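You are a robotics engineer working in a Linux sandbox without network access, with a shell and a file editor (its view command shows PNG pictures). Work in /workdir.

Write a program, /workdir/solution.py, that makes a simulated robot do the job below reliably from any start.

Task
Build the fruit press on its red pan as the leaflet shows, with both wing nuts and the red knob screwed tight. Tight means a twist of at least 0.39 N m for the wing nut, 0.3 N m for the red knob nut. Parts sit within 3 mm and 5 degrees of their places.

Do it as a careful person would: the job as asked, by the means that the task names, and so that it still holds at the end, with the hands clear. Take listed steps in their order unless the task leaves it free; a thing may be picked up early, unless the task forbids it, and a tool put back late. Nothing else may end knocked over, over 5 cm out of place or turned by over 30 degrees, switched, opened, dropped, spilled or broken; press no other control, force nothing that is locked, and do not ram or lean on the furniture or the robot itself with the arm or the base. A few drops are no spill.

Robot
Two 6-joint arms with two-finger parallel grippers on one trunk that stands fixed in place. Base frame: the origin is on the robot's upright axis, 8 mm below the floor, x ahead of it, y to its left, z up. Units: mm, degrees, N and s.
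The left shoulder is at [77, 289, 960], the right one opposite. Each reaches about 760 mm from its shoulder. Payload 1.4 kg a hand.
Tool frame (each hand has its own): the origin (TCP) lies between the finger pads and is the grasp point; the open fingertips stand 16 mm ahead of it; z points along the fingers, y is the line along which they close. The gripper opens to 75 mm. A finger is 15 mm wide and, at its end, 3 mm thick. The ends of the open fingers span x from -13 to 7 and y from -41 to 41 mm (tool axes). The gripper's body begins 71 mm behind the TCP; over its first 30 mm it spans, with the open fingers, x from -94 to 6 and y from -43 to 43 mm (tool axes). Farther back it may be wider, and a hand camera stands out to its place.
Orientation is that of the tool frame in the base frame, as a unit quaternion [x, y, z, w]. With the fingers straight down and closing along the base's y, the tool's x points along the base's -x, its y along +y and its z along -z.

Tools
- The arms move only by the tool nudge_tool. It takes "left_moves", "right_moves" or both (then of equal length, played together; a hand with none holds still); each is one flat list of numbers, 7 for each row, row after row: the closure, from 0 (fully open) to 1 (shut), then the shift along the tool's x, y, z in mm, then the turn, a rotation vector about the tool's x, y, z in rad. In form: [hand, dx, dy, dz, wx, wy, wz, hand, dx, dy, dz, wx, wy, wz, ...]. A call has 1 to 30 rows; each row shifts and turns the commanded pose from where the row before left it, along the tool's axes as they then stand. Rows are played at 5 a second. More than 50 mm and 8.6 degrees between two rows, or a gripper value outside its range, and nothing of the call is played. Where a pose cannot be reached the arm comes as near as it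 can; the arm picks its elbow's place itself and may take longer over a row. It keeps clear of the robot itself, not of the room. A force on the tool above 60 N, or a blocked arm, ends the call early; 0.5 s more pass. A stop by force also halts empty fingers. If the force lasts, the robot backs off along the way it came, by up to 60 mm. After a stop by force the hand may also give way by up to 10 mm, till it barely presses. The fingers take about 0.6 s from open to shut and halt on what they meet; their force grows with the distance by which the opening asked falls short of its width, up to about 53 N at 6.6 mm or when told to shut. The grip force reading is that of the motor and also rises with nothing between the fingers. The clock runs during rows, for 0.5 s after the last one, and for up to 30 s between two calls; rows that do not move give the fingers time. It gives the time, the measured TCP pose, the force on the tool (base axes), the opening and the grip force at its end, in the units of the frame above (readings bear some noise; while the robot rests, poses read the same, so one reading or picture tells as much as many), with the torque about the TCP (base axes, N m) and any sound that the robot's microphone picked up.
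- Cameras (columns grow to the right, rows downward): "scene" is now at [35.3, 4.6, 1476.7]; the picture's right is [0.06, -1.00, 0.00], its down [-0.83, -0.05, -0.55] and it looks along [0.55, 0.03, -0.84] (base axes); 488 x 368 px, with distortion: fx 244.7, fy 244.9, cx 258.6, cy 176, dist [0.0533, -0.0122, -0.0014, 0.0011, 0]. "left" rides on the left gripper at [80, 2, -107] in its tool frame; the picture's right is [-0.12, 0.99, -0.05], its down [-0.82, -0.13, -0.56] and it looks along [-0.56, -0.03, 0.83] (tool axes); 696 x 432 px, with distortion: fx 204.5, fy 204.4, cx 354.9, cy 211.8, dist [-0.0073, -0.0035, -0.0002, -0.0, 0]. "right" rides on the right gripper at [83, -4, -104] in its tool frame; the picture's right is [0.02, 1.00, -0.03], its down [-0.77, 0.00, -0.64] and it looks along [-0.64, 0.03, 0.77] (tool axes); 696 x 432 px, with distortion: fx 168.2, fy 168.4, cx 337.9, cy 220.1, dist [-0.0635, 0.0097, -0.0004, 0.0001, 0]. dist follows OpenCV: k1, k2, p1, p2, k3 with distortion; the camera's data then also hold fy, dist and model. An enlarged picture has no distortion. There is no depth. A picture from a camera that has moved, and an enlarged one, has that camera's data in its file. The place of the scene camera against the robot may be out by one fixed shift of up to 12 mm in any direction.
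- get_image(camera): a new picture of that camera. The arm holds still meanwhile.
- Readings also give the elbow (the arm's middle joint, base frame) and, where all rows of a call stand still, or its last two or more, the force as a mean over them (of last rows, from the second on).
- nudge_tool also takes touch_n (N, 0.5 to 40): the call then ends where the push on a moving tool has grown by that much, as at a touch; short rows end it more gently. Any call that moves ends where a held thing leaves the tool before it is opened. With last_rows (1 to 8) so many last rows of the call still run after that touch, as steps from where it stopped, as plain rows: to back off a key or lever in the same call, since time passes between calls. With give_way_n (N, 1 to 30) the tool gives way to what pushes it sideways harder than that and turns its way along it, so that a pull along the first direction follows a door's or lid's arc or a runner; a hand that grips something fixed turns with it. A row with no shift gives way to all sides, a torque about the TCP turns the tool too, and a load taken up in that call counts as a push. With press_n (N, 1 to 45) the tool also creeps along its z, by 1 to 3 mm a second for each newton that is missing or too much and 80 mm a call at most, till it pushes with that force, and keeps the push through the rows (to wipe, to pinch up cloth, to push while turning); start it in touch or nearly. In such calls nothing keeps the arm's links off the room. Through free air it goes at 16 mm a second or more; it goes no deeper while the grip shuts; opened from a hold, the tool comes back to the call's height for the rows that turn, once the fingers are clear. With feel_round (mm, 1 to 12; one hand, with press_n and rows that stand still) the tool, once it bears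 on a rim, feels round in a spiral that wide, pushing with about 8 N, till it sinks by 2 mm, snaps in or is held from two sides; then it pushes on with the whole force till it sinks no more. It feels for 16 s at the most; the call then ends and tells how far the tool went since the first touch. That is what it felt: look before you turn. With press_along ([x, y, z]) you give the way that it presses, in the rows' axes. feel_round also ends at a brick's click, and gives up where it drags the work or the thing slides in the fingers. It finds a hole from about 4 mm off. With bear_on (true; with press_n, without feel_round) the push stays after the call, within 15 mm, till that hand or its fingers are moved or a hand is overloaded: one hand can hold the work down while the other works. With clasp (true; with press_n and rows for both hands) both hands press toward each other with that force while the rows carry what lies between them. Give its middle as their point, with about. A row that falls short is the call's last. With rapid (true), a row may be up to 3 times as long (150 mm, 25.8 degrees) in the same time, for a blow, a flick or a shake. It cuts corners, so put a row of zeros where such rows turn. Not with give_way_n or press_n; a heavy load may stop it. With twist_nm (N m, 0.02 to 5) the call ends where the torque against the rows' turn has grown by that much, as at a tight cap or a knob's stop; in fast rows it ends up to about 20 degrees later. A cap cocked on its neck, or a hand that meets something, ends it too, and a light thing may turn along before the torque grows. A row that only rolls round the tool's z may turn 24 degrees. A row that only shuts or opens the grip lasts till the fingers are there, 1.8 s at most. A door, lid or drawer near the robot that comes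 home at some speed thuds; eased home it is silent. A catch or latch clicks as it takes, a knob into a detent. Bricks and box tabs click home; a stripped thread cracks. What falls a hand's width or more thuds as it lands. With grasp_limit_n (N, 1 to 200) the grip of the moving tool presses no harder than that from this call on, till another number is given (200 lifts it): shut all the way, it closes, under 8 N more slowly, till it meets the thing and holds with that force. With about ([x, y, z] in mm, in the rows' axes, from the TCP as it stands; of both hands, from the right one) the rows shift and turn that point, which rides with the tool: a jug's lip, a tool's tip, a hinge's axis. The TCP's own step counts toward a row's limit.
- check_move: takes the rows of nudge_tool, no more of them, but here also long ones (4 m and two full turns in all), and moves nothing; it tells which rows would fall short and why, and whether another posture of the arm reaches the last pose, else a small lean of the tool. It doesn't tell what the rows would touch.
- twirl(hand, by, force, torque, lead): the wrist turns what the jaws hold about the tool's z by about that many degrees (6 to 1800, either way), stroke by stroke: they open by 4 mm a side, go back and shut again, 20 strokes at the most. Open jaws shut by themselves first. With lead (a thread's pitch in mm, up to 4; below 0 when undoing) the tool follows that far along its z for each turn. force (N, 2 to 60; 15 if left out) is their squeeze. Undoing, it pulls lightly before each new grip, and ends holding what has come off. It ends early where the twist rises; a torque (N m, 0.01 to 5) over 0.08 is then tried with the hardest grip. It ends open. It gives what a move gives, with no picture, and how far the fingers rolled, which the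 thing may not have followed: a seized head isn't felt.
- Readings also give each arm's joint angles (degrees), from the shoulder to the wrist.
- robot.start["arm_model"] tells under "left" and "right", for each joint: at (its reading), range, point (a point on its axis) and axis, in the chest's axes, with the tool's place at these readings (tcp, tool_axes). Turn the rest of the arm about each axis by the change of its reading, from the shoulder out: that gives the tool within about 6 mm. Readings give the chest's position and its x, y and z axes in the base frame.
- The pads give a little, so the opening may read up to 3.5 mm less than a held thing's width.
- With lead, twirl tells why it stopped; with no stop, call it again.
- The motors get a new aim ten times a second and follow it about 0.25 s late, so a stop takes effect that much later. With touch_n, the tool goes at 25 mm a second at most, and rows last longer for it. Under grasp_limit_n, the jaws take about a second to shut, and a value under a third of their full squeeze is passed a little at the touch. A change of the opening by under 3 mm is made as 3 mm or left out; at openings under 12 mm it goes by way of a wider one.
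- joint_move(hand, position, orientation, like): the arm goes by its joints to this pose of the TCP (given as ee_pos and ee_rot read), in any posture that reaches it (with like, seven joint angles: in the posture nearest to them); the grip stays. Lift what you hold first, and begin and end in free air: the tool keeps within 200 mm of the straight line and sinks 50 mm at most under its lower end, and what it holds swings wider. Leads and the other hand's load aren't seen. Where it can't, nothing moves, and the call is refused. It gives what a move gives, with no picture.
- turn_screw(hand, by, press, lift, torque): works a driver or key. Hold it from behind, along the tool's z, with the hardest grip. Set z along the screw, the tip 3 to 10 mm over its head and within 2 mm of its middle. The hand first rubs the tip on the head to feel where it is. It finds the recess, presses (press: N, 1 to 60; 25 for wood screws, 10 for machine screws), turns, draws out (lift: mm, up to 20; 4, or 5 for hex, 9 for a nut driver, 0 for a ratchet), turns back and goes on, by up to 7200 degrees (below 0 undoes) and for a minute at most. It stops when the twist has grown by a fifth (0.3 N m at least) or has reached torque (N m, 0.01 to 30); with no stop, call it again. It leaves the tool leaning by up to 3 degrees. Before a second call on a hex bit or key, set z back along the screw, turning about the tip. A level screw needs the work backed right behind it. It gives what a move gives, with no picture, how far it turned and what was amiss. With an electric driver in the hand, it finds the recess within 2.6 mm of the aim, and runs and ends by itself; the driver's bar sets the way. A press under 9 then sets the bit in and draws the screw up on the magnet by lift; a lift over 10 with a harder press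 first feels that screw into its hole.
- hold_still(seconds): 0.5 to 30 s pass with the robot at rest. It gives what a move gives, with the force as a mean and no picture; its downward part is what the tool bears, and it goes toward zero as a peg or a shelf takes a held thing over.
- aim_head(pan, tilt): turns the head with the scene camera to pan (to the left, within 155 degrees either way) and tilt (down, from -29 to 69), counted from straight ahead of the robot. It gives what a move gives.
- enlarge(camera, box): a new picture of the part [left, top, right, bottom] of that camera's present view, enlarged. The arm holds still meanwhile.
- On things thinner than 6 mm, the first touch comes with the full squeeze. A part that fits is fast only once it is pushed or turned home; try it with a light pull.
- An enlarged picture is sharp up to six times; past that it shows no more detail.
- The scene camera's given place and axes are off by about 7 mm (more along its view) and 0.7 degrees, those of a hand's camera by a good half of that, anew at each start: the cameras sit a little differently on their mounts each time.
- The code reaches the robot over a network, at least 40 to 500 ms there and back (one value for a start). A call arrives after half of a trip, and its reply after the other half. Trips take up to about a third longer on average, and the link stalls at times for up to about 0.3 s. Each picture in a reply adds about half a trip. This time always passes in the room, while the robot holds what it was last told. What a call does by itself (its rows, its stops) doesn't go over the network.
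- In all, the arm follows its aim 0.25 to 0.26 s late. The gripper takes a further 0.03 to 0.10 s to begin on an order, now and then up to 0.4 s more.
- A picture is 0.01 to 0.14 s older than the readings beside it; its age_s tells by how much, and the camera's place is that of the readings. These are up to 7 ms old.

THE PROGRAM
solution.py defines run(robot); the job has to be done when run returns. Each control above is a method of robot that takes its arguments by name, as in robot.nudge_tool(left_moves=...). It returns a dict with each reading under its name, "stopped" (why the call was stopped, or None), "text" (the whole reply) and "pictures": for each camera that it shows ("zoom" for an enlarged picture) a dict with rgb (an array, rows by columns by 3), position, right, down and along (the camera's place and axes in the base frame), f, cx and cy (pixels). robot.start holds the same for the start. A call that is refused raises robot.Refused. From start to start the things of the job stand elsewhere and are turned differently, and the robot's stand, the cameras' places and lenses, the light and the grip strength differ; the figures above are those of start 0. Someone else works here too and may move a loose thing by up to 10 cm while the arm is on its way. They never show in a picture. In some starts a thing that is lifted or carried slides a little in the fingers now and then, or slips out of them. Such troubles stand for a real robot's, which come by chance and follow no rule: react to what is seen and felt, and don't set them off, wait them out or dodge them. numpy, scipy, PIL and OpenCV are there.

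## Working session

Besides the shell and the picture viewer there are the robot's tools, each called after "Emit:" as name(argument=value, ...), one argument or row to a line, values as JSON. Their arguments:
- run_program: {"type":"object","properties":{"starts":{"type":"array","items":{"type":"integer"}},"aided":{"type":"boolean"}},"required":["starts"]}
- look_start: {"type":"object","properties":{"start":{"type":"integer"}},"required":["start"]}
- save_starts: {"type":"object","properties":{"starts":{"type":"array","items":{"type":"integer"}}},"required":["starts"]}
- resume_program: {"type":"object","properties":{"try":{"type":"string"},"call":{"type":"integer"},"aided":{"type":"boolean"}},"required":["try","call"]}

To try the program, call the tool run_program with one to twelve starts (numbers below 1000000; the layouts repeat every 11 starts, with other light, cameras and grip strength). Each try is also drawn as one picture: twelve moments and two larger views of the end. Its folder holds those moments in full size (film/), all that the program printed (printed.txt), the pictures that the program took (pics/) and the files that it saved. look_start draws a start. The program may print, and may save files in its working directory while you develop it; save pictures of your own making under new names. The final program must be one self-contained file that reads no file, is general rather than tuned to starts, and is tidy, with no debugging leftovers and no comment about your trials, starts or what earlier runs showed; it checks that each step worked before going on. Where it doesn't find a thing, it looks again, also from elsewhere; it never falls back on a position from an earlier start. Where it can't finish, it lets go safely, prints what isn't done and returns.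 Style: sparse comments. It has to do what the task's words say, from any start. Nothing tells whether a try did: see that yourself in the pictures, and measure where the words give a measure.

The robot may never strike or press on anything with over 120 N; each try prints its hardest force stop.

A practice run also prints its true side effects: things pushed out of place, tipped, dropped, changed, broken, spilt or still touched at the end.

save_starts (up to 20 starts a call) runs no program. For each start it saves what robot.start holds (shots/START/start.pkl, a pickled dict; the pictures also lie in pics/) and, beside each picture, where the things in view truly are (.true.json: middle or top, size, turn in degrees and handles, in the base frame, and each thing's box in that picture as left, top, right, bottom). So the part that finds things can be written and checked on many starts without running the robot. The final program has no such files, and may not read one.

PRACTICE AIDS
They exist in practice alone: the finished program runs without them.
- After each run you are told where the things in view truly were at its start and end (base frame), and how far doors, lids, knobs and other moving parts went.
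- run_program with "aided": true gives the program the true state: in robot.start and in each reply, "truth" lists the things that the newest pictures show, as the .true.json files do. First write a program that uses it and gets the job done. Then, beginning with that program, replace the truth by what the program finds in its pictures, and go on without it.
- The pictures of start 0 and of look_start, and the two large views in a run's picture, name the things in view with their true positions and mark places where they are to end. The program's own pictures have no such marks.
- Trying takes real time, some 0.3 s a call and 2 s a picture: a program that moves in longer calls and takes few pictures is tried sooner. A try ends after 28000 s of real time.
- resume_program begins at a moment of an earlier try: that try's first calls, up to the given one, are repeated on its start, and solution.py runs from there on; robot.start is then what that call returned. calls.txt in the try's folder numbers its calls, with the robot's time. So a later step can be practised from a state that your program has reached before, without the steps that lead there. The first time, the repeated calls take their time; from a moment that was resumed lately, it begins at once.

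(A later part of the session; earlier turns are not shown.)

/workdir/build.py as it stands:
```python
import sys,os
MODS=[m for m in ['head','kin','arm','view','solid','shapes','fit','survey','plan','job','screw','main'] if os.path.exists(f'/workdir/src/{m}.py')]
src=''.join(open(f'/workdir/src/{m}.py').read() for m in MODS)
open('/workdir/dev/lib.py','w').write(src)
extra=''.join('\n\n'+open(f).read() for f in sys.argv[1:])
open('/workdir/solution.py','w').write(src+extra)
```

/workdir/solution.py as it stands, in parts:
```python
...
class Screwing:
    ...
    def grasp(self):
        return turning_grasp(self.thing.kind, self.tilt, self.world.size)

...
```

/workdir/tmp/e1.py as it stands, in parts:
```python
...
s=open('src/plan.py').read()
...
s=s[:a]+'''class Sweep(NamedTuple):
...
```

```bash
cd /workdir && cat src/job.py
```

```text
CAMERAS = ("scene", *SIDE)
HOVER, ATTEMPTS = 8.0, 9
THREAD = {"nut": 5.0, "knob": 5.0}
FEEL = {"knob": (13, 10.3)}
ON_ROD, UNGUIDED = ("long sleeve", "short sleeve", "nut", "knob"), ("plate",)
TOPPLED = pose(r=rot_x(np.radians([-6.5, 6.5])))


class Eyes:
    """Everything that is found out by looking."""

    def __init__(self, rig, world):
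        self.rig, self.world = rig, world
        self.bench = box_around(rig, "scene", self.space([[230, -600], [850, 600]]), 6)

    def space(self, area):
        return np.vstack([oblong(*np.ravel(area, "F"), self.world.table + z) for z in (0, 90)])

    def overview(self):
        return mosaic(self.rig, *self.bench, 950)

    def survey(self):
        rig, world = self.rig, self.world
        world.things.clear()
        shots, scene = tour(rig), self.overview()
        world.clutter = calibrate(rig, shots, scene)
        for arm, _, _, view in shots:
            tool = view.pose @ inv(arm.mount)
            view.blocks = jaws(tool, arm.width) + [(arm.palm, tool)]
        views = [scene] + [view for _, _, _, view in shots]
        world.find_plinth(views)
        for view in views:
            view.blocks.append((PLINTH, world.plinth))
        world.find_pan(scene, views)
        rig.rebase(world.level(views))
        for kinds in ALIKE[:3]:
            world.find(kinds, views, BENCH, 0.4)
        rig.rebase(world.level(views))
        for least, spare in (0.47, 5), (0.47, 90), (0.36, 25):
            for kinds in ALIKE:
                world.find(kinds, views, BENCH, least, spare)
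        return views

    def blocks(self):
        return [(PLINTH, self.world.plinth)] + [block for arm in self.rig.arms.values() for block in arm.blocks()]

    def look(self, points, names=CAMERAS):
        """Enlarged views of the points from those cameras that face them."""
        rig, views, blocks = self.rig, [], self.blocks()
        for name in names:
            x, y, depth = apply(inv(rig.camera(name)), points.mean(axis=0))
            if name == "scene" or np.all(np.abs([x, y]) * rig.lens[name]["f"] < 0.6 * depth * np.array(rig.lens[name]["size"])):
                views.append(enlarged(rig, name, *box_around(rig, name, points, 6)))
                views[-1].blocks = blocks
        return views

    def anchor(self, views, far=False):
        """Follows the press if it has moved, and corrects each view so that the press fits it."""
        world = self.world
        press, blocks, place = world.press(), world.blocks(*world.built()), world.pan.pose
        places = place @ upright([0, 0, 0], np.radians(np.arange(-45, 46, 3) if far else [0, -2, 2, -4, 4]))
        starts = [place, *hunches(press, places, views, *((3, 42, 3) if far else (1.5, 10, 2)), blocks)]
        spread = [5, 5, 0.5 if len(views) == len(CAMERAS) else 0.01, 1e-4, 1e-4, 0.05]
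        fit = likeliest(press, starts, views, spread, blocks, widths=(3, 2, 1.2, 0.7)[not far:])
        separately = lambda at: [refine(press, at, [view], [0.8] * 3 + [0.004] * 3, blocks, (2.5, 1.5, 0.8, 0.5), view.pose)
                                 for view in views]
        if fit.quality > 0.35 - 0.03 * world.doubt("pan", place):
            if norm(gap(fit.pose, place) * [1, 1, 1, 0, 0, 90]) > 1.6 and fit.seen > 0.3:
                world.move_press(place := fit.pose)
        elif np.median([seen.quality for seen in separately(place)]) < 0.45:
            world.letdowns.append(("pan", place))
            raise Trouble("the press is not where it was")
        for view, seen in zip(views, () if far else separately(place)):
            view.pose = place @ inv(seen.pose) @ view.pose
        return fit

    def in_hand(self, arm, thing, views, scope):
        """Where a held part is; it can only have slid and turned between the pads."""
        frame, blocks = arm.tool() @ pose(PAD), self.world.blocks(thing)
        step = 2.5 / norm(thing.corners() - frame[:3, 3]).max()
        places = frame @ pose(r=rot_y(np.arange(-5 * scope, 5 * scope + 1) * step)) @ inv(frame) @ thing.pose
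        starts = [*raised(thing.pose, [0, -2.5, -5]),
                  *hunches(thing.shape, places, views, 1.2, 4 + 6 * scope, 2 + scope, blocks, frame[:3, ::2].T)]
        return likeliest(thing.shape, starts, views, [3, 1.5, 3, 0.03, 0.06, 0.03], blocks, frame=frame)

    def standing(self, thing, views, scope=1):
        """Where a part is that should be within a few millimetres of its last place."""
        blocks, places, lean = self.world.blocks(thing), thing.variants(scope), 0.03 if tipped(thing.pose) else 0.004
        starts = [thing.pose, *hunches(thing.shape, places, views, 1.2, 5, 2, blocks)]
        return likeliest(thing.shape, starts, views, [2, 2, 0.7, lean, lean, 0.1 if len(places) > 1 else 1e-4], blocks)

    def under(self, arm, thing):
        """Where a part is that a hand is about to take; the other hand's camera helps if little of it shows."""
        views = self.look(thing.around(10), (arm.hand, "scene"))
        fit = self.standing(thing, views)
        return fit if fit.seen > 0.6 else self.standing(thing, views + self.look(thing.around(10), [arm.other.hand]))

    def astray(self, things, arm):
        """Those of the parts that have plainly left their place."""
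        views = self.look(np.vstack([thing.around(5) for thing in things]), (arm.hand, "scene"))
        fits = {thing: self.standing(thing, views) for thing in things if not self.world.doubt(thing.kind, thing.pose)}
        return [thing for thing, fit in fits.items() if fit.quality < 0.25 and fit.seen > 0.5]

    def seated(self, thing, spot, names=CAMERAS):
        """Where a part is that should have slid down to a spot on the press."""
        place, own = self.world.pan.pose @ spot, inv(self.world.pan.pose) @ thing.pose
        views = self.look(np.vstack([apply(place, thing.shape.corners) - 15 * UP, thing.corners() + 25 * UP]), names)
        self.anchor(views)
        place, own, blocks = self.world.pan.pose @ spot, self.world.pan.pose @ own, self.world.blocks(thing)
        starts = [*raised(place, np.arange(0, 11 if thing.seat else 26, 2.5)), own]
        if thing.kind == "stave":
            starts += list(place @ TOPPLED)
        if thing.kind == "nut":
            places = (raised(place, np.arange(-1, 9, 1.5))[:, None] @ upright([0, 0, 0], turns("nut", 6))).reshape(-1, 4, 4)
            starts = [own, *places[np.argsort(-scan(thing.shape, places, views, 1.0, 1).max(axis=(1, 2)))[:6]]]
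        return likeliest(thing.shape, starts, views, [0.5, 0.5, 2, 0.02, 0.02, 0.1 if thing.kind == "nut" else 0.02], blocks)

    def askew(self, staves):
        """Those of the staves that have tipped against a wall of their pocket."""
        world, found = self.world, []
        views = self.look(np.vstack([world.pan.corners(), *[thing.around(15) for thing in staves]]))
        self.anchor(views)
        for thing in staves:
            straight, *others = [refine(thing.shape, start, views, [0.5] * 3 + [0.01] * 3, world.blocks(thing))
                                 for start in world.pan.pose @ thing.seat.place @ [np.eye(4), *TOPPLED]]
            fit = max(others, key=merit)
            if merit(fit) > max(merit(straight) + 0.06, 0.28):
                thing.pose = fit.pose
                found.append(thing)
        return found


class Job:
    def __init__(self, robot):
        self.rig, self.world = Rig(robot), World()
        self.eyes = Eyes(self.rig, self.world)
        self.move = self.grip = self.spot = self.last = None

    def target(self, height=0.0):
        return raised(self.world.pan.pose @ self.spot, height)

    def tips(self, height):
        """Where the points of the held part should be that have to find their way in."""
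        two = self.move.thing.kind in ("ring", "hoop", "beam")
        return apply(self.target(height), [[-ROD, 0, 0], [ROD, 0, 0]] if two else [[0, 0, 0]])

    def holding(self):
        """Follows the held part, and tells whether the jaws still stand at its width."""
        arm = self.move.arm
        self.move.thing.pose = arm.tool() @ inv(self.grip)
        return -5 < arm.width - self.move.grasp.width < 3.5

    def check(self, stopped=None):
        if self.move and not self.holding():
            raise Trouble(f"the {self.move.thing.kind} is not in the fingers as it should be")
        if stopped:
            raise Trouble(f"the arm was stopped ({stopped})")

    def travel(self, arm, target):
        points, load = arm.skin(max(arm.width, 75 * (1 - arm.closure))), None
        if self.move and self.move.arm is arm:
            load = self.move.thing
            points = np.vstack([points, apply(inv(self.grip), load.shape.skin)])
        else:
            arm.unload()
        balls = arm.other.balls(arm.other.tool())
        rows = route(arm, Relief(self.world, load), balls, arm.true_pose(arm.wish), target, points)
        arm.goal = target
        self.check(arm.run(rows))

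    def withdraw(self, arm, work=()):
        if norm(gap(target := lookout(arm, self.world, work), arm.tool())[:3]) > 30:
            self.travel(arm, target)
            arm.open_to(75)

    def stand_by(self):
        across = max(self.rig.arms.values(), key=lambda arm: SIDE[arm.hand] * arm.tool()[1, 3])
        with contextlib.suppress(Trouble):
            self.withdraw(across)
        self.withdraw(across.other)
        self.withdraw(across)

    def descend(self, arm, target, height):
        """Brings the open fingers straight down to a pose."""
        arm.settle(raised(target, height), 1.5)
        free = arm.force
        arm.trim()
        self.check(arm.glide(raised(target, 3), 10))
        for _ in range(3):
            arm.trim()
            self.check(arm.glide(target, 2))
            if norm(arm.miss()) < 2.5 or norm(arm.force - free) > 7:
                break
        if norm(arm.miss()) > 6:
            raise Trouble("the fingers have met something")

    def approach(self, arm, target):
        """Goes to a pose among the loose parts, making sure on the way down that none of them has been moved."""
        near = [thing for thing in self.world.loose() if norm(thing.at[:2] - target[:2, 3]) < 260]
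        overlap = max(thing.corners()[:, 2].max() for thing in near) - apply(target, arm.skin(75))[:, 2].min()
        for stop in [*drawn_in(arm, raised(target, [overlap + 12])), target][int(overlap < 0):]:
            self.travel(arm, stop)
            if arm.force[2] > 7 and arm.miss()[2] < -10:
                raise Trouble("the hand has come down on something")
            for thing in self.eyes.astray(near, arm):
                self.last = thing, thing.pose
                raise Trouble(f"a {thing.kind} has been moved")

    def pick(self, move):
        arm, thing, grasp = move.arm, move.thing, move.grasp
        self.withdraw(arm.other, [move.source @ grasp.tool, move.target @ grasp.tool])
        self.last, self.spot, thing.pose = (thing, move.source), inv(self.world.pan.pose) @ move.target, move.source
        arm.open_to(grasp.opening)
        self.approach(arm, raised(thing.pose @ grasp.approach, headroom(thing, thing.pose @ grasp.approach)))
        fit = self.eyes.under(arm, thing)
        if fit.seen > 0.05 and fit.quality < 0.39 - 0.04 * self.world.doubt(thing.kind, thing.pose):
            raise Trouble(f"the {thing.kind} is no longer where it was")
        thing.pose = fit.pose
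        self.take(move)
        overhang = self.world.plinth[0, 3] + 12 - thing.corners()[:, 0].min()
        self.check(overhang > 0 and (arm.glide(raised(arm.goal, 8), 5) or arm.glide(pose([overhang, 0, 4]) @ arm.goal, 5)))

    def take(self, move):
        """Comes down on a part and shuts the fingers; one that keeps jamming between them is kept, to be stood elsewhere."""
        arm, thing, grasp = move.arm, move.thing, move.grasp
        self.descend(arm, thing.pose @ grasp.approach, headroom(thing, thing.pose @ grasp.approach))
        arm.open_to(0, 2)
        slip = arm.miss() @ arm.goal[:3, :3] * [1, 0, 1]
        self.move, self.grip = move, grasp.tool @ pose(-slip)
        jammed = grasp.width < arm.width < grasp.opening - 11
        if not self.holding() and not (jammed and self.world.doubt(thing.kind, thing.pose)):
            self.move = None
            arm.open_to(grasp.opening, 1)
            raise Trouble(f"the fingers have missed the {thing.kind}")

    def sight(self, anchored=True):
        """Measures how the part sits in the hand, and tells whether it has slid there."""
        arm, thing, fits = self.move.arm, self.move.thing, []
        self.check()
        for scope, least in (1, 0.38), (3, 0.25):
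            views = self.eyes.look(np.vstack([thing.corners() + scope * shift for shift in [*polygon(12, -25, 4), 5 * UP]]))
            if anchored:
                self.eyes.anchor(views)
            fits.append(self.eyes.in_hand(arm, thing, views, scope))
            if merit(fit := max(fits, key=merit)) > least:
                change = gap(pose(-PAD) @ inv(self.grip) @ inv(fit.pose) @ arm.tool() @ pose(PAD), np.eye(4))
                thing.pose, self.grip = fit.pose, inv(fit.pose) @ arm.tool()
                return norm(change * [1, 0, 1, 0, 55, 0]) > 5
        raise Trouble(f"the {thing.kind} can't be seen in the fingers")

    def sink(self, height, speed, within=15):
        """Lowers the part to a height above its target, shaking it if it hangs; tells by how much it stays above."""
        arm, tips = self.move.arm, self.tips(height)
        self.check(arm.glide(self.target(height) @ self.grip, speed))
        if -arm.miss(tips)[:, 2].min() > within:
            self.check(arm.shake(tips.mean(axis=0), 4))
        return -arm.miss(tips)[:, 2].min()

    def threaded(self, height):
        """Tells by a light push to either side whether the part is on its rod, rather than on top of it or beside it."""
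        arm, goal, stands = self.move.arm, self.move.arm.goal, []
        resting = raised(goal, max(0, -arm.miss(self.tips(height))[0, 2] - 5))
        for aside in (8, -8):
            self.check(arm.glide(resting @ pose([0, aside, 0]), 4))
            stands.append(self.move.thing.at[:2] - self.target()[:2, 3])
        self.check(arm.glide(goal, 4))
        return norm(stands[0] - stands[1]) < 6 and norm(np.mean(stands, axis=0)) < 5

    def aim(self, height, within=0.8):
        """Holds the part over its target."""
        self.move.arm.settle(self.target(height) @ self.grip, within, self.tips(height))

    def let_go(self):
        arm, thing, width = self.move.arm, self.move.thing, self.move.grasp.width
        self.move = None
        arm.open_to(ajar(max(width, arm.width)), 1)
        self.check(arm.glide(drawn_in(arm, raised(arm.goal, [headroom(thing, arm.tool()) + 2]))[0], 10))

    def reachable(self, relief, rise, drop):
        """After a slide in the fingers, how far above its target the part has to be let go."""
        (cost,), (short,) = rate(self.move.arm, relief, self.target([0]) @ self.grip, self.move.grasp.width + 3, rise, drop + 4)
        if np.isinf(cost):
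            raise Trouble(f"the {self.move.thing.kind} has slid too far in the fingers")
        return short

    def put_down(self):
        """Stands the part on the table."""
        thing, slid = self.move.thing, False
        self.travel(self.move.arm, self.target(25) @ self.grip)
        with contextlib.suppress(Trouble):
            slid = self.sight(False)
        if slid:
            self.reachable(Relief(self.world, thing, self.target()), 20, 0)
        self.aim(12, 2)
        self.sink(-2.5, 4)
        self.let_go()
        thing.pose = self.target()

    def insert(self, seat):
        """Feeds the held part into its seat, trying again a little to one side if it lands on an edge."""
        move, short = self.move, self.move.short
        depth, within = FEEL.get(seat.kind, (10, 5))
        self.travel(move.arm, self.target(seat.entry + HOVER + 6) @ self.grip)
        for probe in np.vstack([np.zeros((2, 3)), polygon(2, 0, 6)[[0, 3, 1, 4, 2, 5]]]):
            if self.sight():
                short = self.reachable(Relief(self.world, move.thing), seat.entry + HOVER, seat.drop)
                self.aim(seat.entry + HOVER, 2)
                self.sight()
            self.grip = pose(probe) @ self.grip
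            self.aim(seat.entry + HOVER)
            height = seat.entry - depth if seat.kind in THREAD else max(seat.entry - depth, short)
            if self.sink(height, 4, 5) < within and (seat.kind not in ON_ROD or self.threaded(height)):
                break
            self.sink(seat.entry + HOVER, 8)
        else:
            raise Trouble(f"the {seat.kind} doesn't go in")
        end = short + HOVER if seat.kind in UNGUIDED else THREAD.get(seat.kind, short if short > 0.5 else -1.5)
        for height in np.linspace(height, end, int(np.ceil((height - end) / 40)) + 1)[1:]:
            if self.sink(height, 10, 6) > 6:
                self.sight()
                if self.sink(height, 10, 6) > 6:
                    move.arm.relax()
                    return self.let_go()
        if seat.kind in UNGUIDED:
            self.ease_down(short)
        self.let_go()

    def ease_down(self, short):
        self.aim(short + 4, 0.6)
        self.sink(short - 0.5, 2)

    def sits(self, thing, seat, spot):
        """Looks whether a part has gone down into its seat."""
        fit = self.eyes.seated(thing, spot)
        thing.pose, doubt = fit.pose, self.world.doubt(seat.kind, fit.pose)
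        return merit(fit) > 0.3 - 0.05 * doubt and self.world.proud(thing, seat) < 1.5 * THREAD.get(seat.kind, 0) + 2.7 + doubt

    def confirm(self, move, seat):
        """Makes sure that a part sits in its seat; one that nothing guides is set down anew until it is in the middle."""
        arm, thing = move.arm, move.thing
        for within in np.linspace(1.3, 2.5, 5):
            if not self.sits(thing, seat, self.spot):
                self.withdraw(arm)
                if not self.sits(thing, seat, self.spot):
                    break
            aside = gap(thing.pose, self.target())[:3] * [1, 1, 0]
            if seat.kind not in UNGUIDED or norm(aside) < within:
                return
            thing.pose = pose(aside) @ self.target()
            grip = self.grip @ pose([0, -0.5 * aside @ (self.target() @ self.grip)[:3, 1], 0])
            arm.open_to(move.grasp.opening)
            self.travel(arm, raised(thing.pose @ grip, headroom(thing, thing.pose @ grip)))
            self.take(move._replace(grasp=move.grasp._replace(tool=grip, approach=grip)))
            self.ease_down(move.short)
            self.let_go()
        raise Trouble(f"the {seat.kind} doesn't sit in its place")

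    def fill(self, planner, seat):
        """Brings a part to the seat, by way of a stop if the grasp has to be changed."""
        loose = [thing for thing in self.world.of(seat.kind) if not thing.seat]
        if not loose:
            raise Trouble(f"no {seat.kind} is to be found")
        there = [thing for thing in loose if norm((thing.at - apply(self.world.pan.pose, seat.place[:3, 3]))[:2]) < 10]
        if there and seat.kind not in UNGUIDED and self.sits(there[0], seat, seat.place):
            there[0].seat = seat
            return
        for _ in range(ATTEMPTS):
            move, direct = planner.next_move(there or loose, seat)
            try:
                self.pick(move)
                if direct:
                    self.insert(seat)
                    break
                self.put_down()
            except Trouble:
                planner.shun(move.grasp)
                raise
        else:
            raise Trouble(f"no grasp on the {seat.kind} lets it be put in")
        self.confirm(move, seat)
        move.thing.seat, self.last = seat, None
        self.withdraw(move.arm)

    def straighten(self):
        """Pushes upright any stave that has come to lean."""
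        staves = [thing for thing in self.world.of("stave") if thing.seat]
        for _ in range(ATTEMPTS):
            askew = staves and self.eyes.askew(staves)
            if not askew:
                return
            arm, start, end = prod(self.rig, self.world, askew[0])
            self.withdraw(arm.other, [start, end])
            arm.open_to(0)
            self.travel(arm, raised(start, 25))
            self.descend(arm, start, 20)
            self.check(arm.glide(end, 1.5) or arm.glide(start, 8))
            askew[0].pose = self.world.pan.pose @ askew[0].seat.place
            self.withdraw(arm)
        raise Trouble("a stave keeps leaning")

    def free_hands(self):
        """Stands whatever is held on the table and brings both hands clear."""
        if self.move and (self.holding() or self.move.arm.width > 3):
            self.move = self.move._replace(grasp=self.move.grasp._replace(width=self.move.arm.width + 1))
            self.spot = inv(self.world.pan.pose) @ refuge(self.world, self.move, self.grip)
            self.put_down()
        self.move = None
        for arm in self.rig.arms.values():
            if arm.closure == 1 and arm.width > 1:
                arm.relax()
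                arm.open_to(arm.width + 10, 1)
        self.stand_by()

    def seek(self, spots, views):
        """Looks for missing parts around the spots and then all over the table, from afar and from closer by."""
        world, arms = self.world, self.rig.arms
        for spot, side in itertools.product([*spots, *itertools.product((690, 330), (-430, -10, 410))], (0, -1, 1)):
            if not any(map(world.missing, COUNTS)):
                break
            area = (np.array(spot[:2]) + [[-210], [210]]).clip(*BENCH)
            arm = arms["left" if spot[1] > 0 else "right"]
            if side:
                with contextlib.suppress(Trouble):
                    self.withdraw(arm.other)
                    self.travel(arm, vantage(arm, world, np.r_[area.mean(axis=0), world.table], side))
            views = views + self.eyes.look(self.eyes.space(area), [arm.hand] if side else SIDE)
            for kinds in ALIKE:
                world.find(kinds, views, area, 0.42, 10, bool(world.backdrop))
        for lying, kinds in itertools.product((bool(world.backdrop), True), ALIKE):
            world.find(kinds, views, BENCH, 0.3, 20, lying)

    def survey(self):
        """Calibrates the arms and finds all parts."""
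        views = self.eyes.survey()
        self.seek([], views)
        for kind in COUNTS:
            if not self.world.of(kind):
                raise Trouble(f"no {kind} is to be found")
        self.world.tidy()
        self.world.find_flats(views[0])
        self.world.remember(views[0])

    def recover(self):
        """Frees the hands, and finds the press and every loose part anew."""
        world, eyes = self.world, self.eyes
        suspect, source = self.last or (None, None)
        if suspect:
            world.letdowns.append((suspect.kind, source))
        self.free_hands()
        views = [eyes.overview(), *eyes.look((suspect or world.pan).around(60), SIDE)]
        views[0].blocks, views[0].fresh = eyes.blocks(), world.changes(views[0])
        eyes.anchor(views, far=True)
        lost = []
        for thing in world.loose():
            fit = eyes.standing(thing, views, 7 if thing is suspect else 1)
            sure = 0.44 + 0.06 * (fit.seen < 1) + 0.04 * world.doubt(thing.kind, fit.pose)
            if thing is suspect and fit.quality > sure and fit.seen > 0.15:
                thing.pose = fit.pose
            elif thing is suspect or (fit.quality < 0.4 and fit.seen > 0.5):
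                lost.append((thing, fit))
        for thing, _ in lost:
            world.things.remove(thing)
        self.last = None
        self.seek([thing.at for thing, _ in lost], views)
        world.things += [thing for thing, fit in lost if world.missing(thing.kind) and merit(fit) > 0.2]

    def persist(self, step):
        """Tries a step again, after a new look at everything, until it works."""
        for attempt in range(ATTEMPTS):
            try:
                if attempt and self.world.backdrop:
                    self.recover()
                return step()
            except Trouble:
                if attempt == ATTEMPTS - 1:
                    raise
```

```bash
cd /workdir && cat src/screw.py
```

```text
PITCH, MOST_TURNS = 1.25, 10
TIGHT = {"nut": 0.39, "knob": 0.3}
SNUG, SPARE = 0.15, 1.62


class Screwing:
    """One hand holds the pan while the other turns a nut down, stroke by stroke."""

    def __init__(self, job, thing):
        self.job, self.world, self.thing = job, job.world, thing
        self.holder, self.rim, self.costs = share_out(job.rig, job.world, thing)
        self.arm, self.tilt, self.azimuth = self.holder.other, 0.0, 0.0
        self.span, self.idle, self.peak = SPAN[thing.kind] * job.world.size, [0.0], 0.0

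    def grasp(self):
        return turning_grasp(self.thing.kind, self.tilt, self.world.size)

    def tool(self):
        height = (self.world.pan.pose @ self.thing.seat.place)[2, 3]
        return upright([*self.thing.at[:2], height], self.azimuth) @ self.grasp().tool

    def take_rim(self):
        """Puts the holding fingers astride the pan's rim, still open."""
        job, holder, rim = self.job, self.holder, self.world.pan.pose @ self.rim
        job.withdraw(self.arm)
        holder.open_to(RIM_GAPE)
        job.travel(holder, raised(rim, 25))
        job.descend(holder, rim, 25)

    def leave(self):
        """Takes both hands off the press."""
        job, arm, holder = self.job, self.arm, self.holder
        job.check(arm.glide(drawn_in(arm, raised(arm.goal, [35]))[0], 10))
        job.withdraw(arm)
        job.check(holder.glide(raised(holder.goal, 25), 10, opening=RIM_GAPE))
        job.withdraw(holder)

    def next_grip(self, sweep):
        """Where a stroke begins, and the width there; a wing nut is taken by its hub or, a quarter turn on, by its wing tips."""
        if self.thing.kind != "nut":
            return sweep.high, self.span
        quarters, rest = divmod(sweep.high + 0.08 - yaw_of(self.thing.pose), np.pi / 2)
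        return sweep.high - max(rest - 0.08, 0), self.span if quarters % 2 else self.grasp().width

    def look(self):
        fit = self.job.eyes.seated(self.thing, self.thing.seat.place, ("scene", self.arm.hand))
        if fit.quality > 0.3:
            self.thing.pose = upright(fit.pose[:3, 3], yaw_of(fit.pose))
        return fit.quality > 0.3

    def go_to(self, tilt, azimuth):
        """Brings the open fingers down around the nut."""
        self.tilt, self.azimuth = tilt, azimuth
        self.job.travel(self.arm, raised(self.tool(), 28))
        self.look()
        self.job.descend(self.arm, self.tool(), 22)

    def swing(self, azimuth, rest=1, **options):
        """Swings the hand round the nut."""
        arm, angle, axis = self.arm, azimuth - self.azimuth, pose(self.thing.at)
        self.azimuth = azimuth
        back = lambda s: axis @ upright([0, 0, 0], (s - 1) * angle) @ inv(axis) @ self.tool()
        stray = gap(arm.goal, back(0))
        arm.goal = self.tool()
        return arm.run(arm.rows(lambda s: arm.joints_for(nudged(back(s), (1 - s) * stray)), turn=0.128), rest, **options)

    def follow(self, start):
        """The shut jaws tell where the nut is and how far it has turned."""
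        thing, tool = self.thing, self.arm.tool()
        across = unit(tool[:3, 1] * [1, 1, 0])
        self.azimuth += wrap(np.arctan2(-across[0], across[1]) - self.azimuth)
        self.arm.goal, angle = tool, self.azimuth - start
        shift = 0.7 * (apply(tool, PAD) - thing.at) @ across * across + UP * PITCH * angle / (2 * np.pi)
        thing.pose = nudged(thing.pose, self.gripped() * np.r_[shift, 0, 0, angle])

    def gripped(self):
        return self.arm.width > 2

    def twist(self):
        arm = self.arm
        return arm.torque[2] + np.cross(arm.tool()[:3, 3] - self.thing.at, arm.force)[2] / 1000

    def tightness(self):
        return self.twist() - np.clip(np.median(self.idle), 0, 0.2)

    def let_go(self):
        felt = self.gripped()
        self.arm.open_to(self.span + GAPE, 1)
        if not self.look() and not felt:
            self.world.things.remove(self.thing)
            raise Trouble(f"the {self.thing.kind} is gone from its thread")

    def run_down(self):
        """Turns the nut until it begins to bind."""
        sweep = free_sweep(self.costs, self.thing.kind)
        self.go_to(sweep.tilt, self.next_grip(sweep)[0])
        for count in range(1, int(MOST_TURNS * 2 * np.pi / (sweep.high - sweep.low))):
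            start, width = self.next_grip(sweep)
            self.job.check(self.swing(start, opening=self.span + GAPE, twist_nm=0.35))
            self.arm.trim()
            stopped = self.swing(sweep.low, 2, opening=0, twist_nm=0.25)
            self.idle.append(self.twist())
            self.follow(start)
            if stopped or self.tightness() > SNUG:
                return self.let_go()
            if abs(self.arm.width + 0.5 - width) > 3.5 or count % 6 == 0:
                self.let_go()
        raise Trouble(f"the {self.thing.kind} doesn't come to its seat")

    def bear_on(self):
        """Holds the pan and turns the nut on by small steps; tells the greatest twist that it took."""
        if self.holder.closure < 1:
            self.holder.open_to(0, 1)
        if not 1.5 < self.holder.width < 9:
            raise Trouble("the fingers have missed the pan's rim")
        sweep, wanted = firm_sweep(self.costs, self.thing.kind, yaw_of(self.thing.pose)), TIGHT[self.thing.kind] * SPARE
        self.go_to(sweep.tilt, sweep.high)
        slipped, twist, most = self.arm.open_to(0, 2), 0.0, 0.0
        while self.gripped() and not slipped and most - 0.12 < twist < wanted and self.azimuth > sweep.low:
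            self.peak = max(self.peak, self.tightness())
            step = np.clip((wanted - self.peak) / 2, 0.05, 0.16 if self.arm.width < 36 else 0.05)
            slipped = self.swing(max(sweep.low, self.azimuth - step), 3)
            twist = self.tightness() * (self.arm.width > 14)
            most = max(most, twist)
        self.peak = most
        self.follow(sweep.high)
        self.swing(self.azimuth)
        wedged = self.tightness() > max(most / 2, 0.25)
        self.let_go()
        return SNUG if slipped or wedged else most

    def tighten(self):
        """Tells the twist at which the nut got tight, if it did; where the grip yields first, less to spare has to do."""
        most = 0.0
        for spare in np.linspace(SPARE, 1.05, 7):
            twist = self.bear_on()
            most = max(most, twist)
            if twist < SNUG:
                return None
            if most >= TIGHT[self.thing.kind] * spare:
                return most
        raise Trouble(f"the fingers slip on the {self.thing.kind}")

    def run(self):
        self.take_rim()
        self.arm.open_to(self.span + GAPE)
        for attempt in range(5):
            if attempt or self.world.proud(self.thing, self.thing.seat) > 1:
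                self.run_down()
            twist = self.tighten()
            if twist and self.world.proud(self.thing, self.thing.seat) < 3:
                print(f"The {self.thing.kind} is tight at {twist:.2f} N m.")
                return self.leave()
        raise Trouble(f"the {self.thing.kind} doesn't get tight")
```

```bash
cd /workdir && for r in runs/04[2-6]_start*; do grep -h -A12 "MOVE" $r/log.txt 2>/dev/null | awk '/MOVE/{k=$5; for(i=1;i<=NF;i++) if($i=="w") w=$(i+1)} /gripped/{print k, w, $5}'; done | awk '{d=$3-$2; k=$1; if(!(k in mn)||$3<mn[k])mn[k]=$3; if(!(k in dm)||d<dm[k])dm[k]=d; n[k]++} END{for(k in n) print k, n[k], "min width", mn[k], "min diff", dm[k]}'; grep -h "sink" runs/04[2-6]_start*/log.txt | awk '{print $NF}' | sort -n | head -5; grep -h TROUBLE runs/04[2-6]_start*/log.txt | cut -c18-110
```

```text
nut 47 min width 17.5 min diff -1.3
beam 22 min width 10.3 min diff -0.8
plate 23 min width 19.2 min diff -1.2
ring 21 min width 17.1 min diff -0.4
short 46 min width 16.3 min diff -1.3
long 43 min width 16.2 min diff -1.5
knob 20 min width 28.2 min diff -1.2
hoop 22 min width 1.9 min diff -0.8
stave 201 min width 10.1 min diff -1.2
handle 20 min width 7.0 min diff -1.2
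0.0
1.8
1.8
1.8
1.9
TROUBLE a handle has been moved [75.1, 29.2] ['<lambda>', 'finish', 'fill', 'pick', 'approach
TROUBLE the fingers have missed the nut [75.1, 48.6] ['<lambda>', 'finish', 'fill', 'pick', '
TROUBLE the arm fell short or touched something [75.1, 42.1] ['fill', 'pick', 'approach', 'tr
TROUBLE the arm fell short or touched something [75.1, 42.1] ['pick', 'take', 'descend', 'set
TROUBLE the arm fell short or touched something [75.1, 42.1] ['recover', 'free_hands', 'stand
TROUBLE the arm fell short or touched something [75.1, 42.1] ['recover', 'free_hands', 'stand
TROUBLE the arm fell short or touched something [75.1, 42.1] ['recover', 'free_hands', 'stand
TROUBLE a hoop has been moved [16.3, 74.8] ['<lambda>', 'finish', 'fill', 'pick', 'approach']
TROUBLE a nut has been moved [75.1, 28.4] ['<lambda>', 'finish', 'fill', 'pick', 'approach']
TROUBLE a handle has been moved [75.1, 32.2] ['<lambda>', 'finish', 'fill', 'pick', 'approach
TROUBLE a stave has been moved [75.0, 43.9] ['<lambda>', 'finish', 'fill', 'pick', 'approach'
TROUBLE a short sleeve has been moved [75.0, 29.2] ['<lambda>', 'finish', 'fill', 'pick', 'ap
TROUBLE the arm fell short or touched something [75.1, 54.8] ['pick', 'take', 'descend', 'gli
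TROUBLE the hand met something [75.1, 32.6] ['finish', 'fill', 'insert', 'aim', 'settle']
TROUBLE a knob has been moved [28.1, 74.7] ['<lambda>', 'finish', 'fill', 'pick', 'approach']
TROUBLE a ring has been moved [29.4, 74.9] ['<lambda>', 'finish', 'fill', 'pick', 'approach']
TROUBLE a stave has been moved [43.9, 74.9] ['<lambda>', 'finish', 'fill', 'pick', 'approach'
TROUBLE a stave has been moved [74.9, 21.8] ['<lambda>', 'finish', 'fill', 'pick', 'approach'
TROUBLE a ring has been moved [75.0, 29.0] ['<lambda>', 'finish', 'fill', 'pick', 'approach']
TROUBLE the nut is no longer where it was [55.0, 75.0] ['persist', '<lambda>', 'finish', 'fil
TROUBLE the fingers have missed the nut [75.0, 55.0] ['<lambda>', 'finish', 'fill', 'pick', '
TROUBLE the nut is no longer where it was [30.8, 75.0] ['persist', '<lambda>', 'finish', 'fil
TROUBLE the nut is no longer where it was [30.5, 75.0] ['persist', '<lambda>', 'finish', 'fil
TROUBLE a ring has been moved [75.0, 28.6] ['<lambda>', 'finish', 'fill', 'pick', 'approach']
TROUBLE the plate is not in the fingers as it should be [75.0, 0.0] ['<lambda>', 'finish', 'f
TROUBLE a short sleeve has been moved [74.6, 22.4] ['<lambda>', 'finish', 'fill', 'pick', 'ap
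TROUBLE the plate is not in the fingers as it should be [0.0, 74.8] ['<lambda>', 'finish', 'f
TROUBLE a nut has been moved [75.0, 28.8] ['<lambda>', 'finish', 'fill', 'pick', 'approach']
TROUBLE a nut has been moved [31.0, 74.6] ['<lambda>', 'finish', 'fill', 'pick', 'approach']
TROUBLE a nut has been moved [75.0, 30.7] ['<lambda>', 'finish', 'fill', 'pick', 'approach']
TROUBLE the arm was stopped (stopped in row 9 (left hand): the held thing left the tool; the 
TROUBLE the hoop can't be seen in the fingers [0.0, 74.6] ['persist', 'recover', 'free_hands'
TROUBLE a stave has been moved [43.8, 74.9] ['<lambda>', 'finish', 'fill', 'pick', 'approach'
TROUBLE the arm fell short or touched something [55.0, 74.5] ['pick', 'take', 'descend', 'gli
TROUBLE the arm fell short or touched something [75.0, 54.5] ['fill', 'pick', 'approach', 'tr
```

```bash
cd /workdir && python3 - <<'E'
p='src/job.py'; s=open(p).read()
a="        return -5 < arm.width - self.move.grasp.width < 3.5\n"
b="        return max(self.move.grasp.width - 5, 0.5) < arm.width < self.move.grasp.width + 3.5\n"
assert s.count(a)==1; open(p,'w').write(s.replace(a,b))
E
python3 build.py && cp solution.py tmp/sol_047.py && wc solution.py && python3 -c "import solution; print(solution.run)" && (python3 -m pyflakes solution.py || true) && grep -n "open(\|pickle\|truth\|#" solution.py; grep -n "print(" solution.py; rm -rf __pycache__
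```

```text
  2644  15552 129452 solution.py
<function run at 0x7f04be47d3a0>
1371:        # A rail or a rim fits just as well a little farther along.
1597:# For each way in which a part may lie: its width, and where along its axis to pinch it.
2617:                print(f"The {self.thing.kind} is tight at {twist:.2f} N m.")
2641:        print(f"The press is not finished, as {trouble}. Not done: {', '.join(undone)}.")
python3.13: No module named pyflakes
```

Emit:
run_program(
  starts=[57,58,59,60,61,62,63],
  aided=false,
)

```text
start 57: the program ran to its end; ended at 2112 s after 978 calls; force stops 0; side effects: none; picture: runs/047_start57/film.png
truly, at the start (base frame, mm): press pan middle [496.0, -108.0, 824.0], turned -77.0 degrees; foot ring middle [344.0, 139.0, 746.0], turned 85.0 degrees; oak stave middle [543.0, -373.0, 784.0], turned -70.0 degrees; oak stave middle [422.0, -390.0, 784.0], turned 102.0 degrees; oak stave middle [478.0, -370.0, 784.0], turned 29.0 degrees; oak stave middle [500.0, -514.0, 784.0], turned 85.0 degrees; oak stave middle [655.0, -417.0, 779.0], turned 28.0 degrees; oak stave middle [639.0, -356.0, 779.0], turned 123.0 degrees; oak stave middle [644.0, -535.0, 779.0], turned 29.0 degrees; oak stave middle [674.0, -484.0, 779.0], turned 143.0 degrees; long sleeve middle [442.0, -355.0, 768.0], turned -18.0 degrees; short sleeve middle [492.0, -421.0, 758.0], turned 5.0 degrees; long sleeve middle [431.0, -312.0, 768.0], turned 76.0 degrees; short sleeve middle [458.0, -520.0, 758.0], turned 92.0 degrees; top hoop middle [517.0, 145.0, 746.0], turned 74.0 degrees; press plate middle [365.0, -344.0, 800.0], turned -75.0 degrees
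truly, at the end (base frame, mm): press pan middle [492.0, -108.0, 824.0], turned -79.0 degrees; foot ring middle [501.0, -106.0, 758.0], turned 101.0 degrees; oak stave middle [545.0, -136.0, 800.0], turned 56.0 degrees; oak stave middle [553.0, -96.0, 800.0], turned 101.0 degrees; oak stave middle [531.0, -62.0, 800.0], turned -34.0 degrees; oak stave middle [457.0, -78.0, 800.0], turned -124.0 degrees; oak stave middle [473.0, -150.0, 800.0], turned -33.0 degrees; oak stave middle [491.0, -54.0, 800.0], turned -170.0 degrees; oak stave middle [511.0, -158.0, 800.0], turned 10.0 degrees; oak stave middle [449.0, -117.0, 800.0], turned -79.0 degrees; long sleeve middle [483.0, -18.0, 791.0], turned -104.0 degrees; short sleeve middle [483.0, -18.0, 860.0], turned 40.0 degrees; long sleeve middle [518.0, -194.0, 791.0], turned 156.0 degrees; short sleeve middle [519.0, -194.0, 860.0], turned 83.0 degrees; top hoop middle [501.0, -106.0, 830.0], turned 101.0 degrees; press plate middle [501.0, -106.0, 812.0], turned -77.0 degrees
The nut is tight at 0.64 N m.
The nut is tight at 0.68 N m.
The knob is tight at 0.51 N m.

start 58: the program ran to its end; ended at 2642 s after 1208 calls; force stops 0; side effects: none; picture: runs/047_start58/film.png
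truly, at the start (base frame, mm): press pan middle [559.0, 142.0, 829.0], turned -69.0 degrees; foot ring middle [379.0, 401.0, 747.0], turned -42.0 degrees; oak stave middle [534.0, -119.0, 787.0], turned 96.0 degrees; oak stave middle [540.0, -178.0, 787.0], turned 96.0 degrees; oak stave middle [573.0, -228.0, 787.0], turned 97.0 degrees; oak stave middle [583.0, -323.0, 787.0], turned 139.0 degrees; oak stave middle [779.0, -256.0, 782.0], turned 6.0 degrees; oak stave middle [685.0, -169.0, 782.0], turned -108.0 degrees; oak stave middle [711.0, -230.0, 782.0], turned 133.0 degrees; oak stave middle [678.0, -96.0, 782.0], turned 93.0 degrees; long sleeve middle [456.0, -234.0, 770.0], turned 76.0 degrees; short sleeve middle [453.0, -127.0, 760.0], turned -156.0 degrees; long sleeve middle [460.0, -195.0, 770.0], turned 178.0 degrees; short sleeve middle [507.0, -290.0, 760.0], turned -54.0 degrees; top hoop middle [540.0, 424.0, 747.0], turned 136.0 degrees; press plate middle [375.0, -158.0, 804.0], turned -167.0 degrees
truly, at the end (base frame, mm): press pan middle [552.0, 136.0, 829.0], turned -73.0 degrees; foot ring middle [562.0, 139.0, 759.0], turned -73.0 degrees; oak stave middle [579.0, 85.0, 804.0], turned -163.0 degrees; oak stave middle [612.0, 112.0, 804.0], turned -118.0 degrees; oak stave middle [588.0, 188.0, 804.0], turned 152.0 degrees; oak stave middle [615.0, 155.0, 804.0], turned 108.0 degrees; oak stave middle [546.0, 193.0, 804.0], turned 17.0 degrees; oak stave middle [536.0, 89.0, 804.0], turned -28.0 degrees; oak stave middle [512.0, 165.0, 804.0], turned -118.0 degrees; oak stave middle [508.0, 122.0, 804.0], turned 107.0 degrees; long sleeve middle [534.0, 230.0, 795.0], turned 128.0 degrees; short sleeve middle [589.0, 48.0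, 868.0], turned 148.0 degrees; long sleeve middle [589.0, 48.0, 795.0], turned -73.0 degrees; short sleeve middle [534.0, 230.0, 868.0], turned 92.0 degrees; top hoop middle [561.0, 138.0, 836.0], turned 107.0 degrees; press plate middle [561.0, 139.0, 817.0], turned -116.0 degrees
The nut is tight at 0.64 N m.
The nut is tight at 0.73 N m.
The knob is tight at 0.56 N m.

start 59: the program ran to its end; ended at 2246 s after 1038 calls; force stops 0; side effects: none; picture: runs/047_start59/film.png
truly, at the start (base frame, mm): press pan middle [446.0, -61.0, 841.0], turned -89.0 degrees; foot ring middle [283.0, 207.0, 763.0], turned 96.0 degrees; oak stave middle [444.0, -282.0, 802.0], turned 95.0 degrees; oak stave middle [422.0, -335.0, 802.0], turned 99.0 degrees; oak stave middle [454.0, -396.0, 802.0], turned 95.0 degrees; oak stave middle [578.0, -409.0, 797.0], turned -60.0 degrees; oak stave middle [487.0, -403.0, 802.0], turned 117.0 degrees; oak stave middle [482.0, -326.0, 802.0], turned 80.0 degrees; oak stave middle [567.0, -345.0, 797.0], turned -55.0 degrees; oak stave middle [619.0, -358.0, 797.0], turned -83.0 degrees; long sleeve middle [388.0, -261.0, 785.0], turned 15.0 degrees; short sleeve middle [412.0, -396.0, 776.0], turned 53.0 degrees; long sleeve middle [366.0, -304.0, 785.0], turned 15.0 degrees; short sleeve middle [387.0, -449.0, 776.0], turned -96.0 degrees; top hoop middle [439.0, 200.0, 763.0], turned 94.0 degrees; press plate middle [294.0, -309.0, 817.0], turned 65.0 degrees
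truly, at the end (base frame, mm): press pan middle [446.0, -61.0, 841.0], turned -89.0 degrees; foot ring middle [455.0, -61.0, 775.0], turned 91.0 degrees; oak stave middle [403.0, -62.0, 818.0], turned 91.0 degrees; oak stave middle [418.0, -99.0, 818.0], turned 136.0 degrees; oak stave middle [509.0, -60.0, 818.0], turned -89.0 degrees; oak stave middle [418.0, -24.0, 818.0], turned 46.0 degrees; oak stave middle [492.0, -23.0, 818.0], turned 135.0 degrees; oak stave middle [455.0, -115.0, 818.0], turned -180.0 degrees; oak stave middle [455.0, -8.0, 818.0], turned 1.0 degrees; oak stave middle [493.0, -98.0, 818.0], turned 46.0 degrees; long sleeve middle [454.0, 29.0, 809.0], turned 12.0 degrees; short sleeve middle [456.0, -152.0, 878.0], turned 99.0 degrees; long sleeve middle [456.0, -152.0, 809.0], turned 134.0 degrees; short sleeve middle [454.0, 29.0, 878.0], turned -36.0 degrees; top hoop middle [455.0, -61.0, 848.0], turned 91.0 degrees; press plate middle [454.0, -61.0, 830.0], turned 49.0 degrees
The nut is tight at 0.79 N m.
The nut is tight at 0.66 N m.
The knob is tight at 0.48 N m.

start 60: the program ran to its end; ended at 2273 s after 986 calls; force stops 0; side effects: none; picture: runs/047_start60/film.png
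truly, at the start (base frame, mm): press pan middle [516.0, -160.0, 826.0], turned 100.0 degrees; foot ring middle [367.0, 173.0, 744.0], turned -131.0 degrees; oak stave middle [451.0, -369.0, 784.0], turned 85.0 degrees; oak stave middle [417.0, -430.0, 784.0], turned 71.0 degrees; oak stave middle [466.0, -475.0, 784.0], turned 73.0 degrees; oak stave middle [649.0, -431.0, 780.0], turned 179.0 degrees; oak stave middle [580.0, -396.0, 780.0], turned 71.0 degrees; oak stave middle [556.0, -573.0, 780.0], turned -53.0 degrees; oak stave middle [594.0, -455.0, 780.0], turned -24.0 degrees; oak stave middle [648.0, -506.0, 780.0], turned 100.0 degrees; long sleeve middle [368.0, -302.0, 762.0], turned 171.0 degrees; short sleeve middle [394.0, -467.0, 758.0], turned -139.0 degrees; long sleeve middle [374.0, -437.0, 767.0], turned -29.0 degrees; short sleeve middle [392.0, -519.0, 758.0], turned 0.0 degrees; top hoop middle [522.0, 160.0, 744.0], turned 87.0 degrees; press plate middle [298.0, -362.0, 801.0], turned 63.0 degrees
truly, at the end (base frame, mm): press pan middle [516.0, -159.0, 826.0], turned 100.0 degrees; foot ring middle [507.0, -161.0, 757.0], turned 100.0 degrees; oak stave middle [498.0, -107.0, 801.0], turned 10.0 degrees; oak stave middle [517.0, -216.0, 801.0], turned -170.0 degrees; oak stave middle [539.0, -116.0, 801.0], turned 145.0 degrees; oak stave middle [476.0, -206.0, 801.0], turned 145.0 degrees; oak stave middle [562.0, -151.0, 801.0], turned 100.0 degrees; oak stave middle [453.0, -170.0, 801.0], turned 100.0 degrees; oak stave middle [552.0, -192.0, 801.0], turned 55.0 degrees; oak stave middle [462.0, -130.0, 801.0], turned -124.0 degrees; long sleeve middle [524.0, -253.0, 792.0], turned -26.0 degrees; short sleeve middle [524.0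, -253.0, 863.0], turned -132.0 degrees; long sleeve middle [491.0, -69.0, 792.0], turned 61.0 degrees; short sleeve middle [491.0, -69.0, 863.0], turned 37.0 degrees; top hoop middle [507.0, -161.0, 832.0], turned 100.0 degrees; press plate middle [507.0, -161.0, 813.0], turned 92.0 degrees
The nut is tight at 0.71 N m.
The nut is tight at 0.69 N m.
The knob is tight at 0.54 N m.

start 61: the program ran to its end; ended at 2556 s after 1116 calls; force stops 0; side effects: none; picture: runs/047_start61/film.png
truly, at the start (base frame, mm): press pan middle [425.0, -86.0, 840.0], turned -73.0 degrees; foot ring middle [263.0, 181.0, 758.0], turned 102.0 degrees; oak stave middle [455.0, -322.0, 799.0], turned 100.0 degrees; oak stave middle [443.0, -365.0, 799.0], turned 108.0 degrees; oak stave middle [423.0, -481.0, 799.0], turned -101.0 degrees; oak stave middle [486.0, -497.0, 799.0], turned 100.0 degrees; oak stave middle [587.0, -330.0, 794.0], turned -129.0 degrees; oak stave middle [639.0, -475.0, 794.0], turned 77.0 degrees; oak stave middle [687.0, -505.0, 794.0], turned -2.0 degrees; oak stave middle [592.0, -382.0, 794.0], turned -15.0 degrees; long sleeve middle [389.0, -352.0, 782.0], turned -137.0 degrees; short sleeve middle [350.0, -280.0, 767.0], turned -17.0 degrees; long sleeve middle [414.0, -377.0, 782.0], turned -14.0 degrees; short sleeve middle [415.0, -529.0, 772.0], turned 76.0 degrees; top hoop middle [413.0, 221.0, 758.0], turned -93.0 degrees; press plate middle [313.0, -362.0, 815.0], turned -52.0 degrees
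truly, at the end (base frame, mm): press pan middle [425.0, -86.0, 840.0], turned -73.0 degrees; foot ring middle [434.0, -83.0, 771.0], turned -73.0 degrees; oak stave middle [483.0, -110.0, 816.0], turned -119.0 degrees; oak stave middle [461.0, -35.0, 816.0], turned 152.0 degrees; oak stave middle [419.0, -30.0, 816.0], turned -164.0 degrees; oak stave middle [450.0, -137.0, 816.0], turned -164.0 degrees; oak stave middle [408.0, -132.0, 816.0], turned 152.0 degrees; oak stave middle [386.0, -57.0, 816.0], turned -118.0 degrees; oak stave middle [381.0, -99.0, 816.0], turned 107.0 degrees; oak stave middle [488.0, -67.0, 816.0], turned 106.0 degrees; long sleeve middle [407.0, 8.0, 806.0], turned -26.0 degrees; short sleeve middle [407.0, 8.0, 878.0], turned 20.0 degrees; long sleeve middle [460.0, -173.0, 806.0], turned -7.0 degrees; short sleeve middle [461.0, -173.0, 878.0], turned 82.0 degrees; top hoop middle [434.0, -83.0, 847.0], turned -74.0 degrees; press plate middle [435.0, -82.0, 828.0], turned -32.0 degrees
The nut is tight at 0.67 N m.
The nut is tight at 0.78 N m.
The knob is tight at 0.56 N m.

start 62: the program ran to its end; ended at 2286 s after 1132 calls; force stops 0; side effects: fp handle is still touched; picture: runs/047_start62/film.png
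truly, at the start (base frame, mm): press pan middle [550.0, 119.0, 835.0], turned -76.0 degrees; foot ring middle [373.0, 418.0, 757.0], turned -84.0 degrees; oak stave middle [556.0, -102.0, 795.0], turned -99.0 degrees; oak stave middle [491.0, -241.0, 795.0], turned -30.0 degrees; oak stave middle [570.0, -233.0, 795.0], turned 84.0 degrees; oak stave middle [565.0, -290.0, 795.0], turned 85.0 degrees; oak stave middle [741.0, -123.0, 791.0], turned -58.0 degrees; oak stave middle [686.0, -314.0, 791.0], turned 76.0 degrees; oak stave middle [760.0, -290.0, 791.0], turned 81.0 degrees; oak stave middle [596.0, -327.0, 795.0], turned 3.0 degrees; long sleeve middle [553.0, -189.0, 779.0], turned 164.0 degrees; short sleeve middle [521.0, -115.0, 769.0], turned -68.0 degrees; long sleeve middle [514.0, -149.0, 779.0], turned 12.0 degrees; short sleeve middle [491.0, -298.0, 769.0], turned -76.0 degrees; top hoop middle [526.0, 436.0, 757.0], turned 135.0 degrees; press plate middle [449.0, -119.0, 811.0], turned 30.0 degrees
truly, at the end (base frame, mm): press pan middle [550.0, 118.0, 835.0], turned -76.0 degrees; foot ring middle [558.0, 121.0, 769.0], turned -76.0 degrees; oak stave middle [604.0, 93.0, 811.0], turned -121.0 degrees; oak stave middle [546.0, 172.0, 811.0], turned 14.0 degrees; oak stave middle [571.0, 69.0, 811.0], turned 14.0 degrees; oak stave middle [586.0, 166.0, 811.0], turned 149.0 degrees; oak stave middle [507.0, 108.0, 811.0], turned -76.0 degrees; oak stave middle [531.0, 76.0, 811.0], turned 149.0 degrees; oak stave middle [514.0, 148.0, 811.0], turned -121.0 degrees; oak stave middle [610.0, 133.0, 811.0], turned -76.0 degrees; long sleeve middle [581.0, 33.0, 802.0], turned 135.0 degrees; short sleeve middle [538.0, 208.0, 871.0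], turned 47.0 degrees; long sleeve middle [538.0, 209.0, 802.0], turned 31.0 degrees; short sleeve middle [580.0, 33.0, 871.0], turned -53.0 degrees; top hoop middle [559.0, 121.0, 842.0], turned 104.0 degrees; press plate middle [558.0, 121.0, 823.0], turned 51.0 degrees
The nut is tight at 0.67 N m.
The nut is tight at 0.95 N m.
The press is not finished, as there is no clear way for the arm. Not done: handle, knob.

start 63: the program ran to its end; ended at 2511 s after 1112 calls; force stops 0; side effects: none; picture: runs/047_start63/film.png
truly, at the start (base frame, mm): press pan middle [574.0, 112.0, 842.0], turned -84.0 degrees; foot ring middle [384.0, 374.0, 761.0], turned -95.0 degrees; oak stave middle [515.0, -105.0, 801.0], turned 97.0 degrees; oak stave middle [548.0, -155.0, 801.0], turned 103.0 degrees; oak stave middle [548.0, -215.0, 801.0], turned 86.0 degrees; oak stave middle [644.0, -94.0, 797.0], turned 166.0 degrees; oak stave middle [571.0, -99.0, 801.0], turned 97.0 degrees; oak stave middle [578.0, -157.0, 801.0], turned 97.0 degrees; oak stave middle [674.0, -210.0, 797.0], turned 124.0 degrees; oak stave middle [742.0, -280.0, 797.0], turned 57.0 degrees; long sleeve middle [447.0, -132.0, 784.0], turned 170.0 degrees; short sleeve middle [484.0, -202.0, 775.0], turned 107.0 degrees; long sleeve middle [463.0, -254.0, 784.0], turned -177.0 degrees; short sleeve middle [501.0, -282.0, 775.0], turned 166.0 degrees; top hoop middle [543.0, 405.0, 761.0], turned -112.0 degrees; press plate middle [344.0, -150.0, 818.0], turned -69.0 degrees
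truly, at the end (base frame, mm): press pan middle [574.0, 112.0, 842.0], turned -84.0 degrees; foot ring middle [584.0, 113.0, 774.0], turned -84.0 degrees; oak stave middle [627.0, 78.0, 818.0], turned 51.0 degrees; oak stave middle [579.0, 167.0, 818.0], turned -175.0 degrees; oak stave middle [619.0, 155.0, 818.0], turned 142.0 degrees; oak stave middle [589.0, 58.0, 818.0], turned -174.0 degrees; oak stave middle [639.0, 119.0, 818.0], turned 96.0 degrees; oak stave middle [550.0, 71.0, 818.0], turned 141.0 degrees; oak stave middle [530.0, 108.0, 818.0], turned 96.0 degrees; oak stave middle [541.0, 148.0, 818.0], turned -129.0 degrees; long sleeve middle [574.0, 206.0, 809.0], turned -129.0 degrees; short sleeve middle [574.0, 205.0, 880.0], turned 143.0 degrees; long sleeve middle [593.0, 21.0, 809.0], turned 171.0 degrees; short sleeve middle [593.0, 21.0, 880.0], turned -160.0 degrees; top hoop middle [583.0, 113.0, 849.0], turned -84.0 degrees; press plate middle [584.0, 112.0, 830.0], turned -98.0 degrees
The nut is tight at 0.72 N m.
The nut is tight at 0.69 N m.
The knob is tight at 0.49 N m.
```

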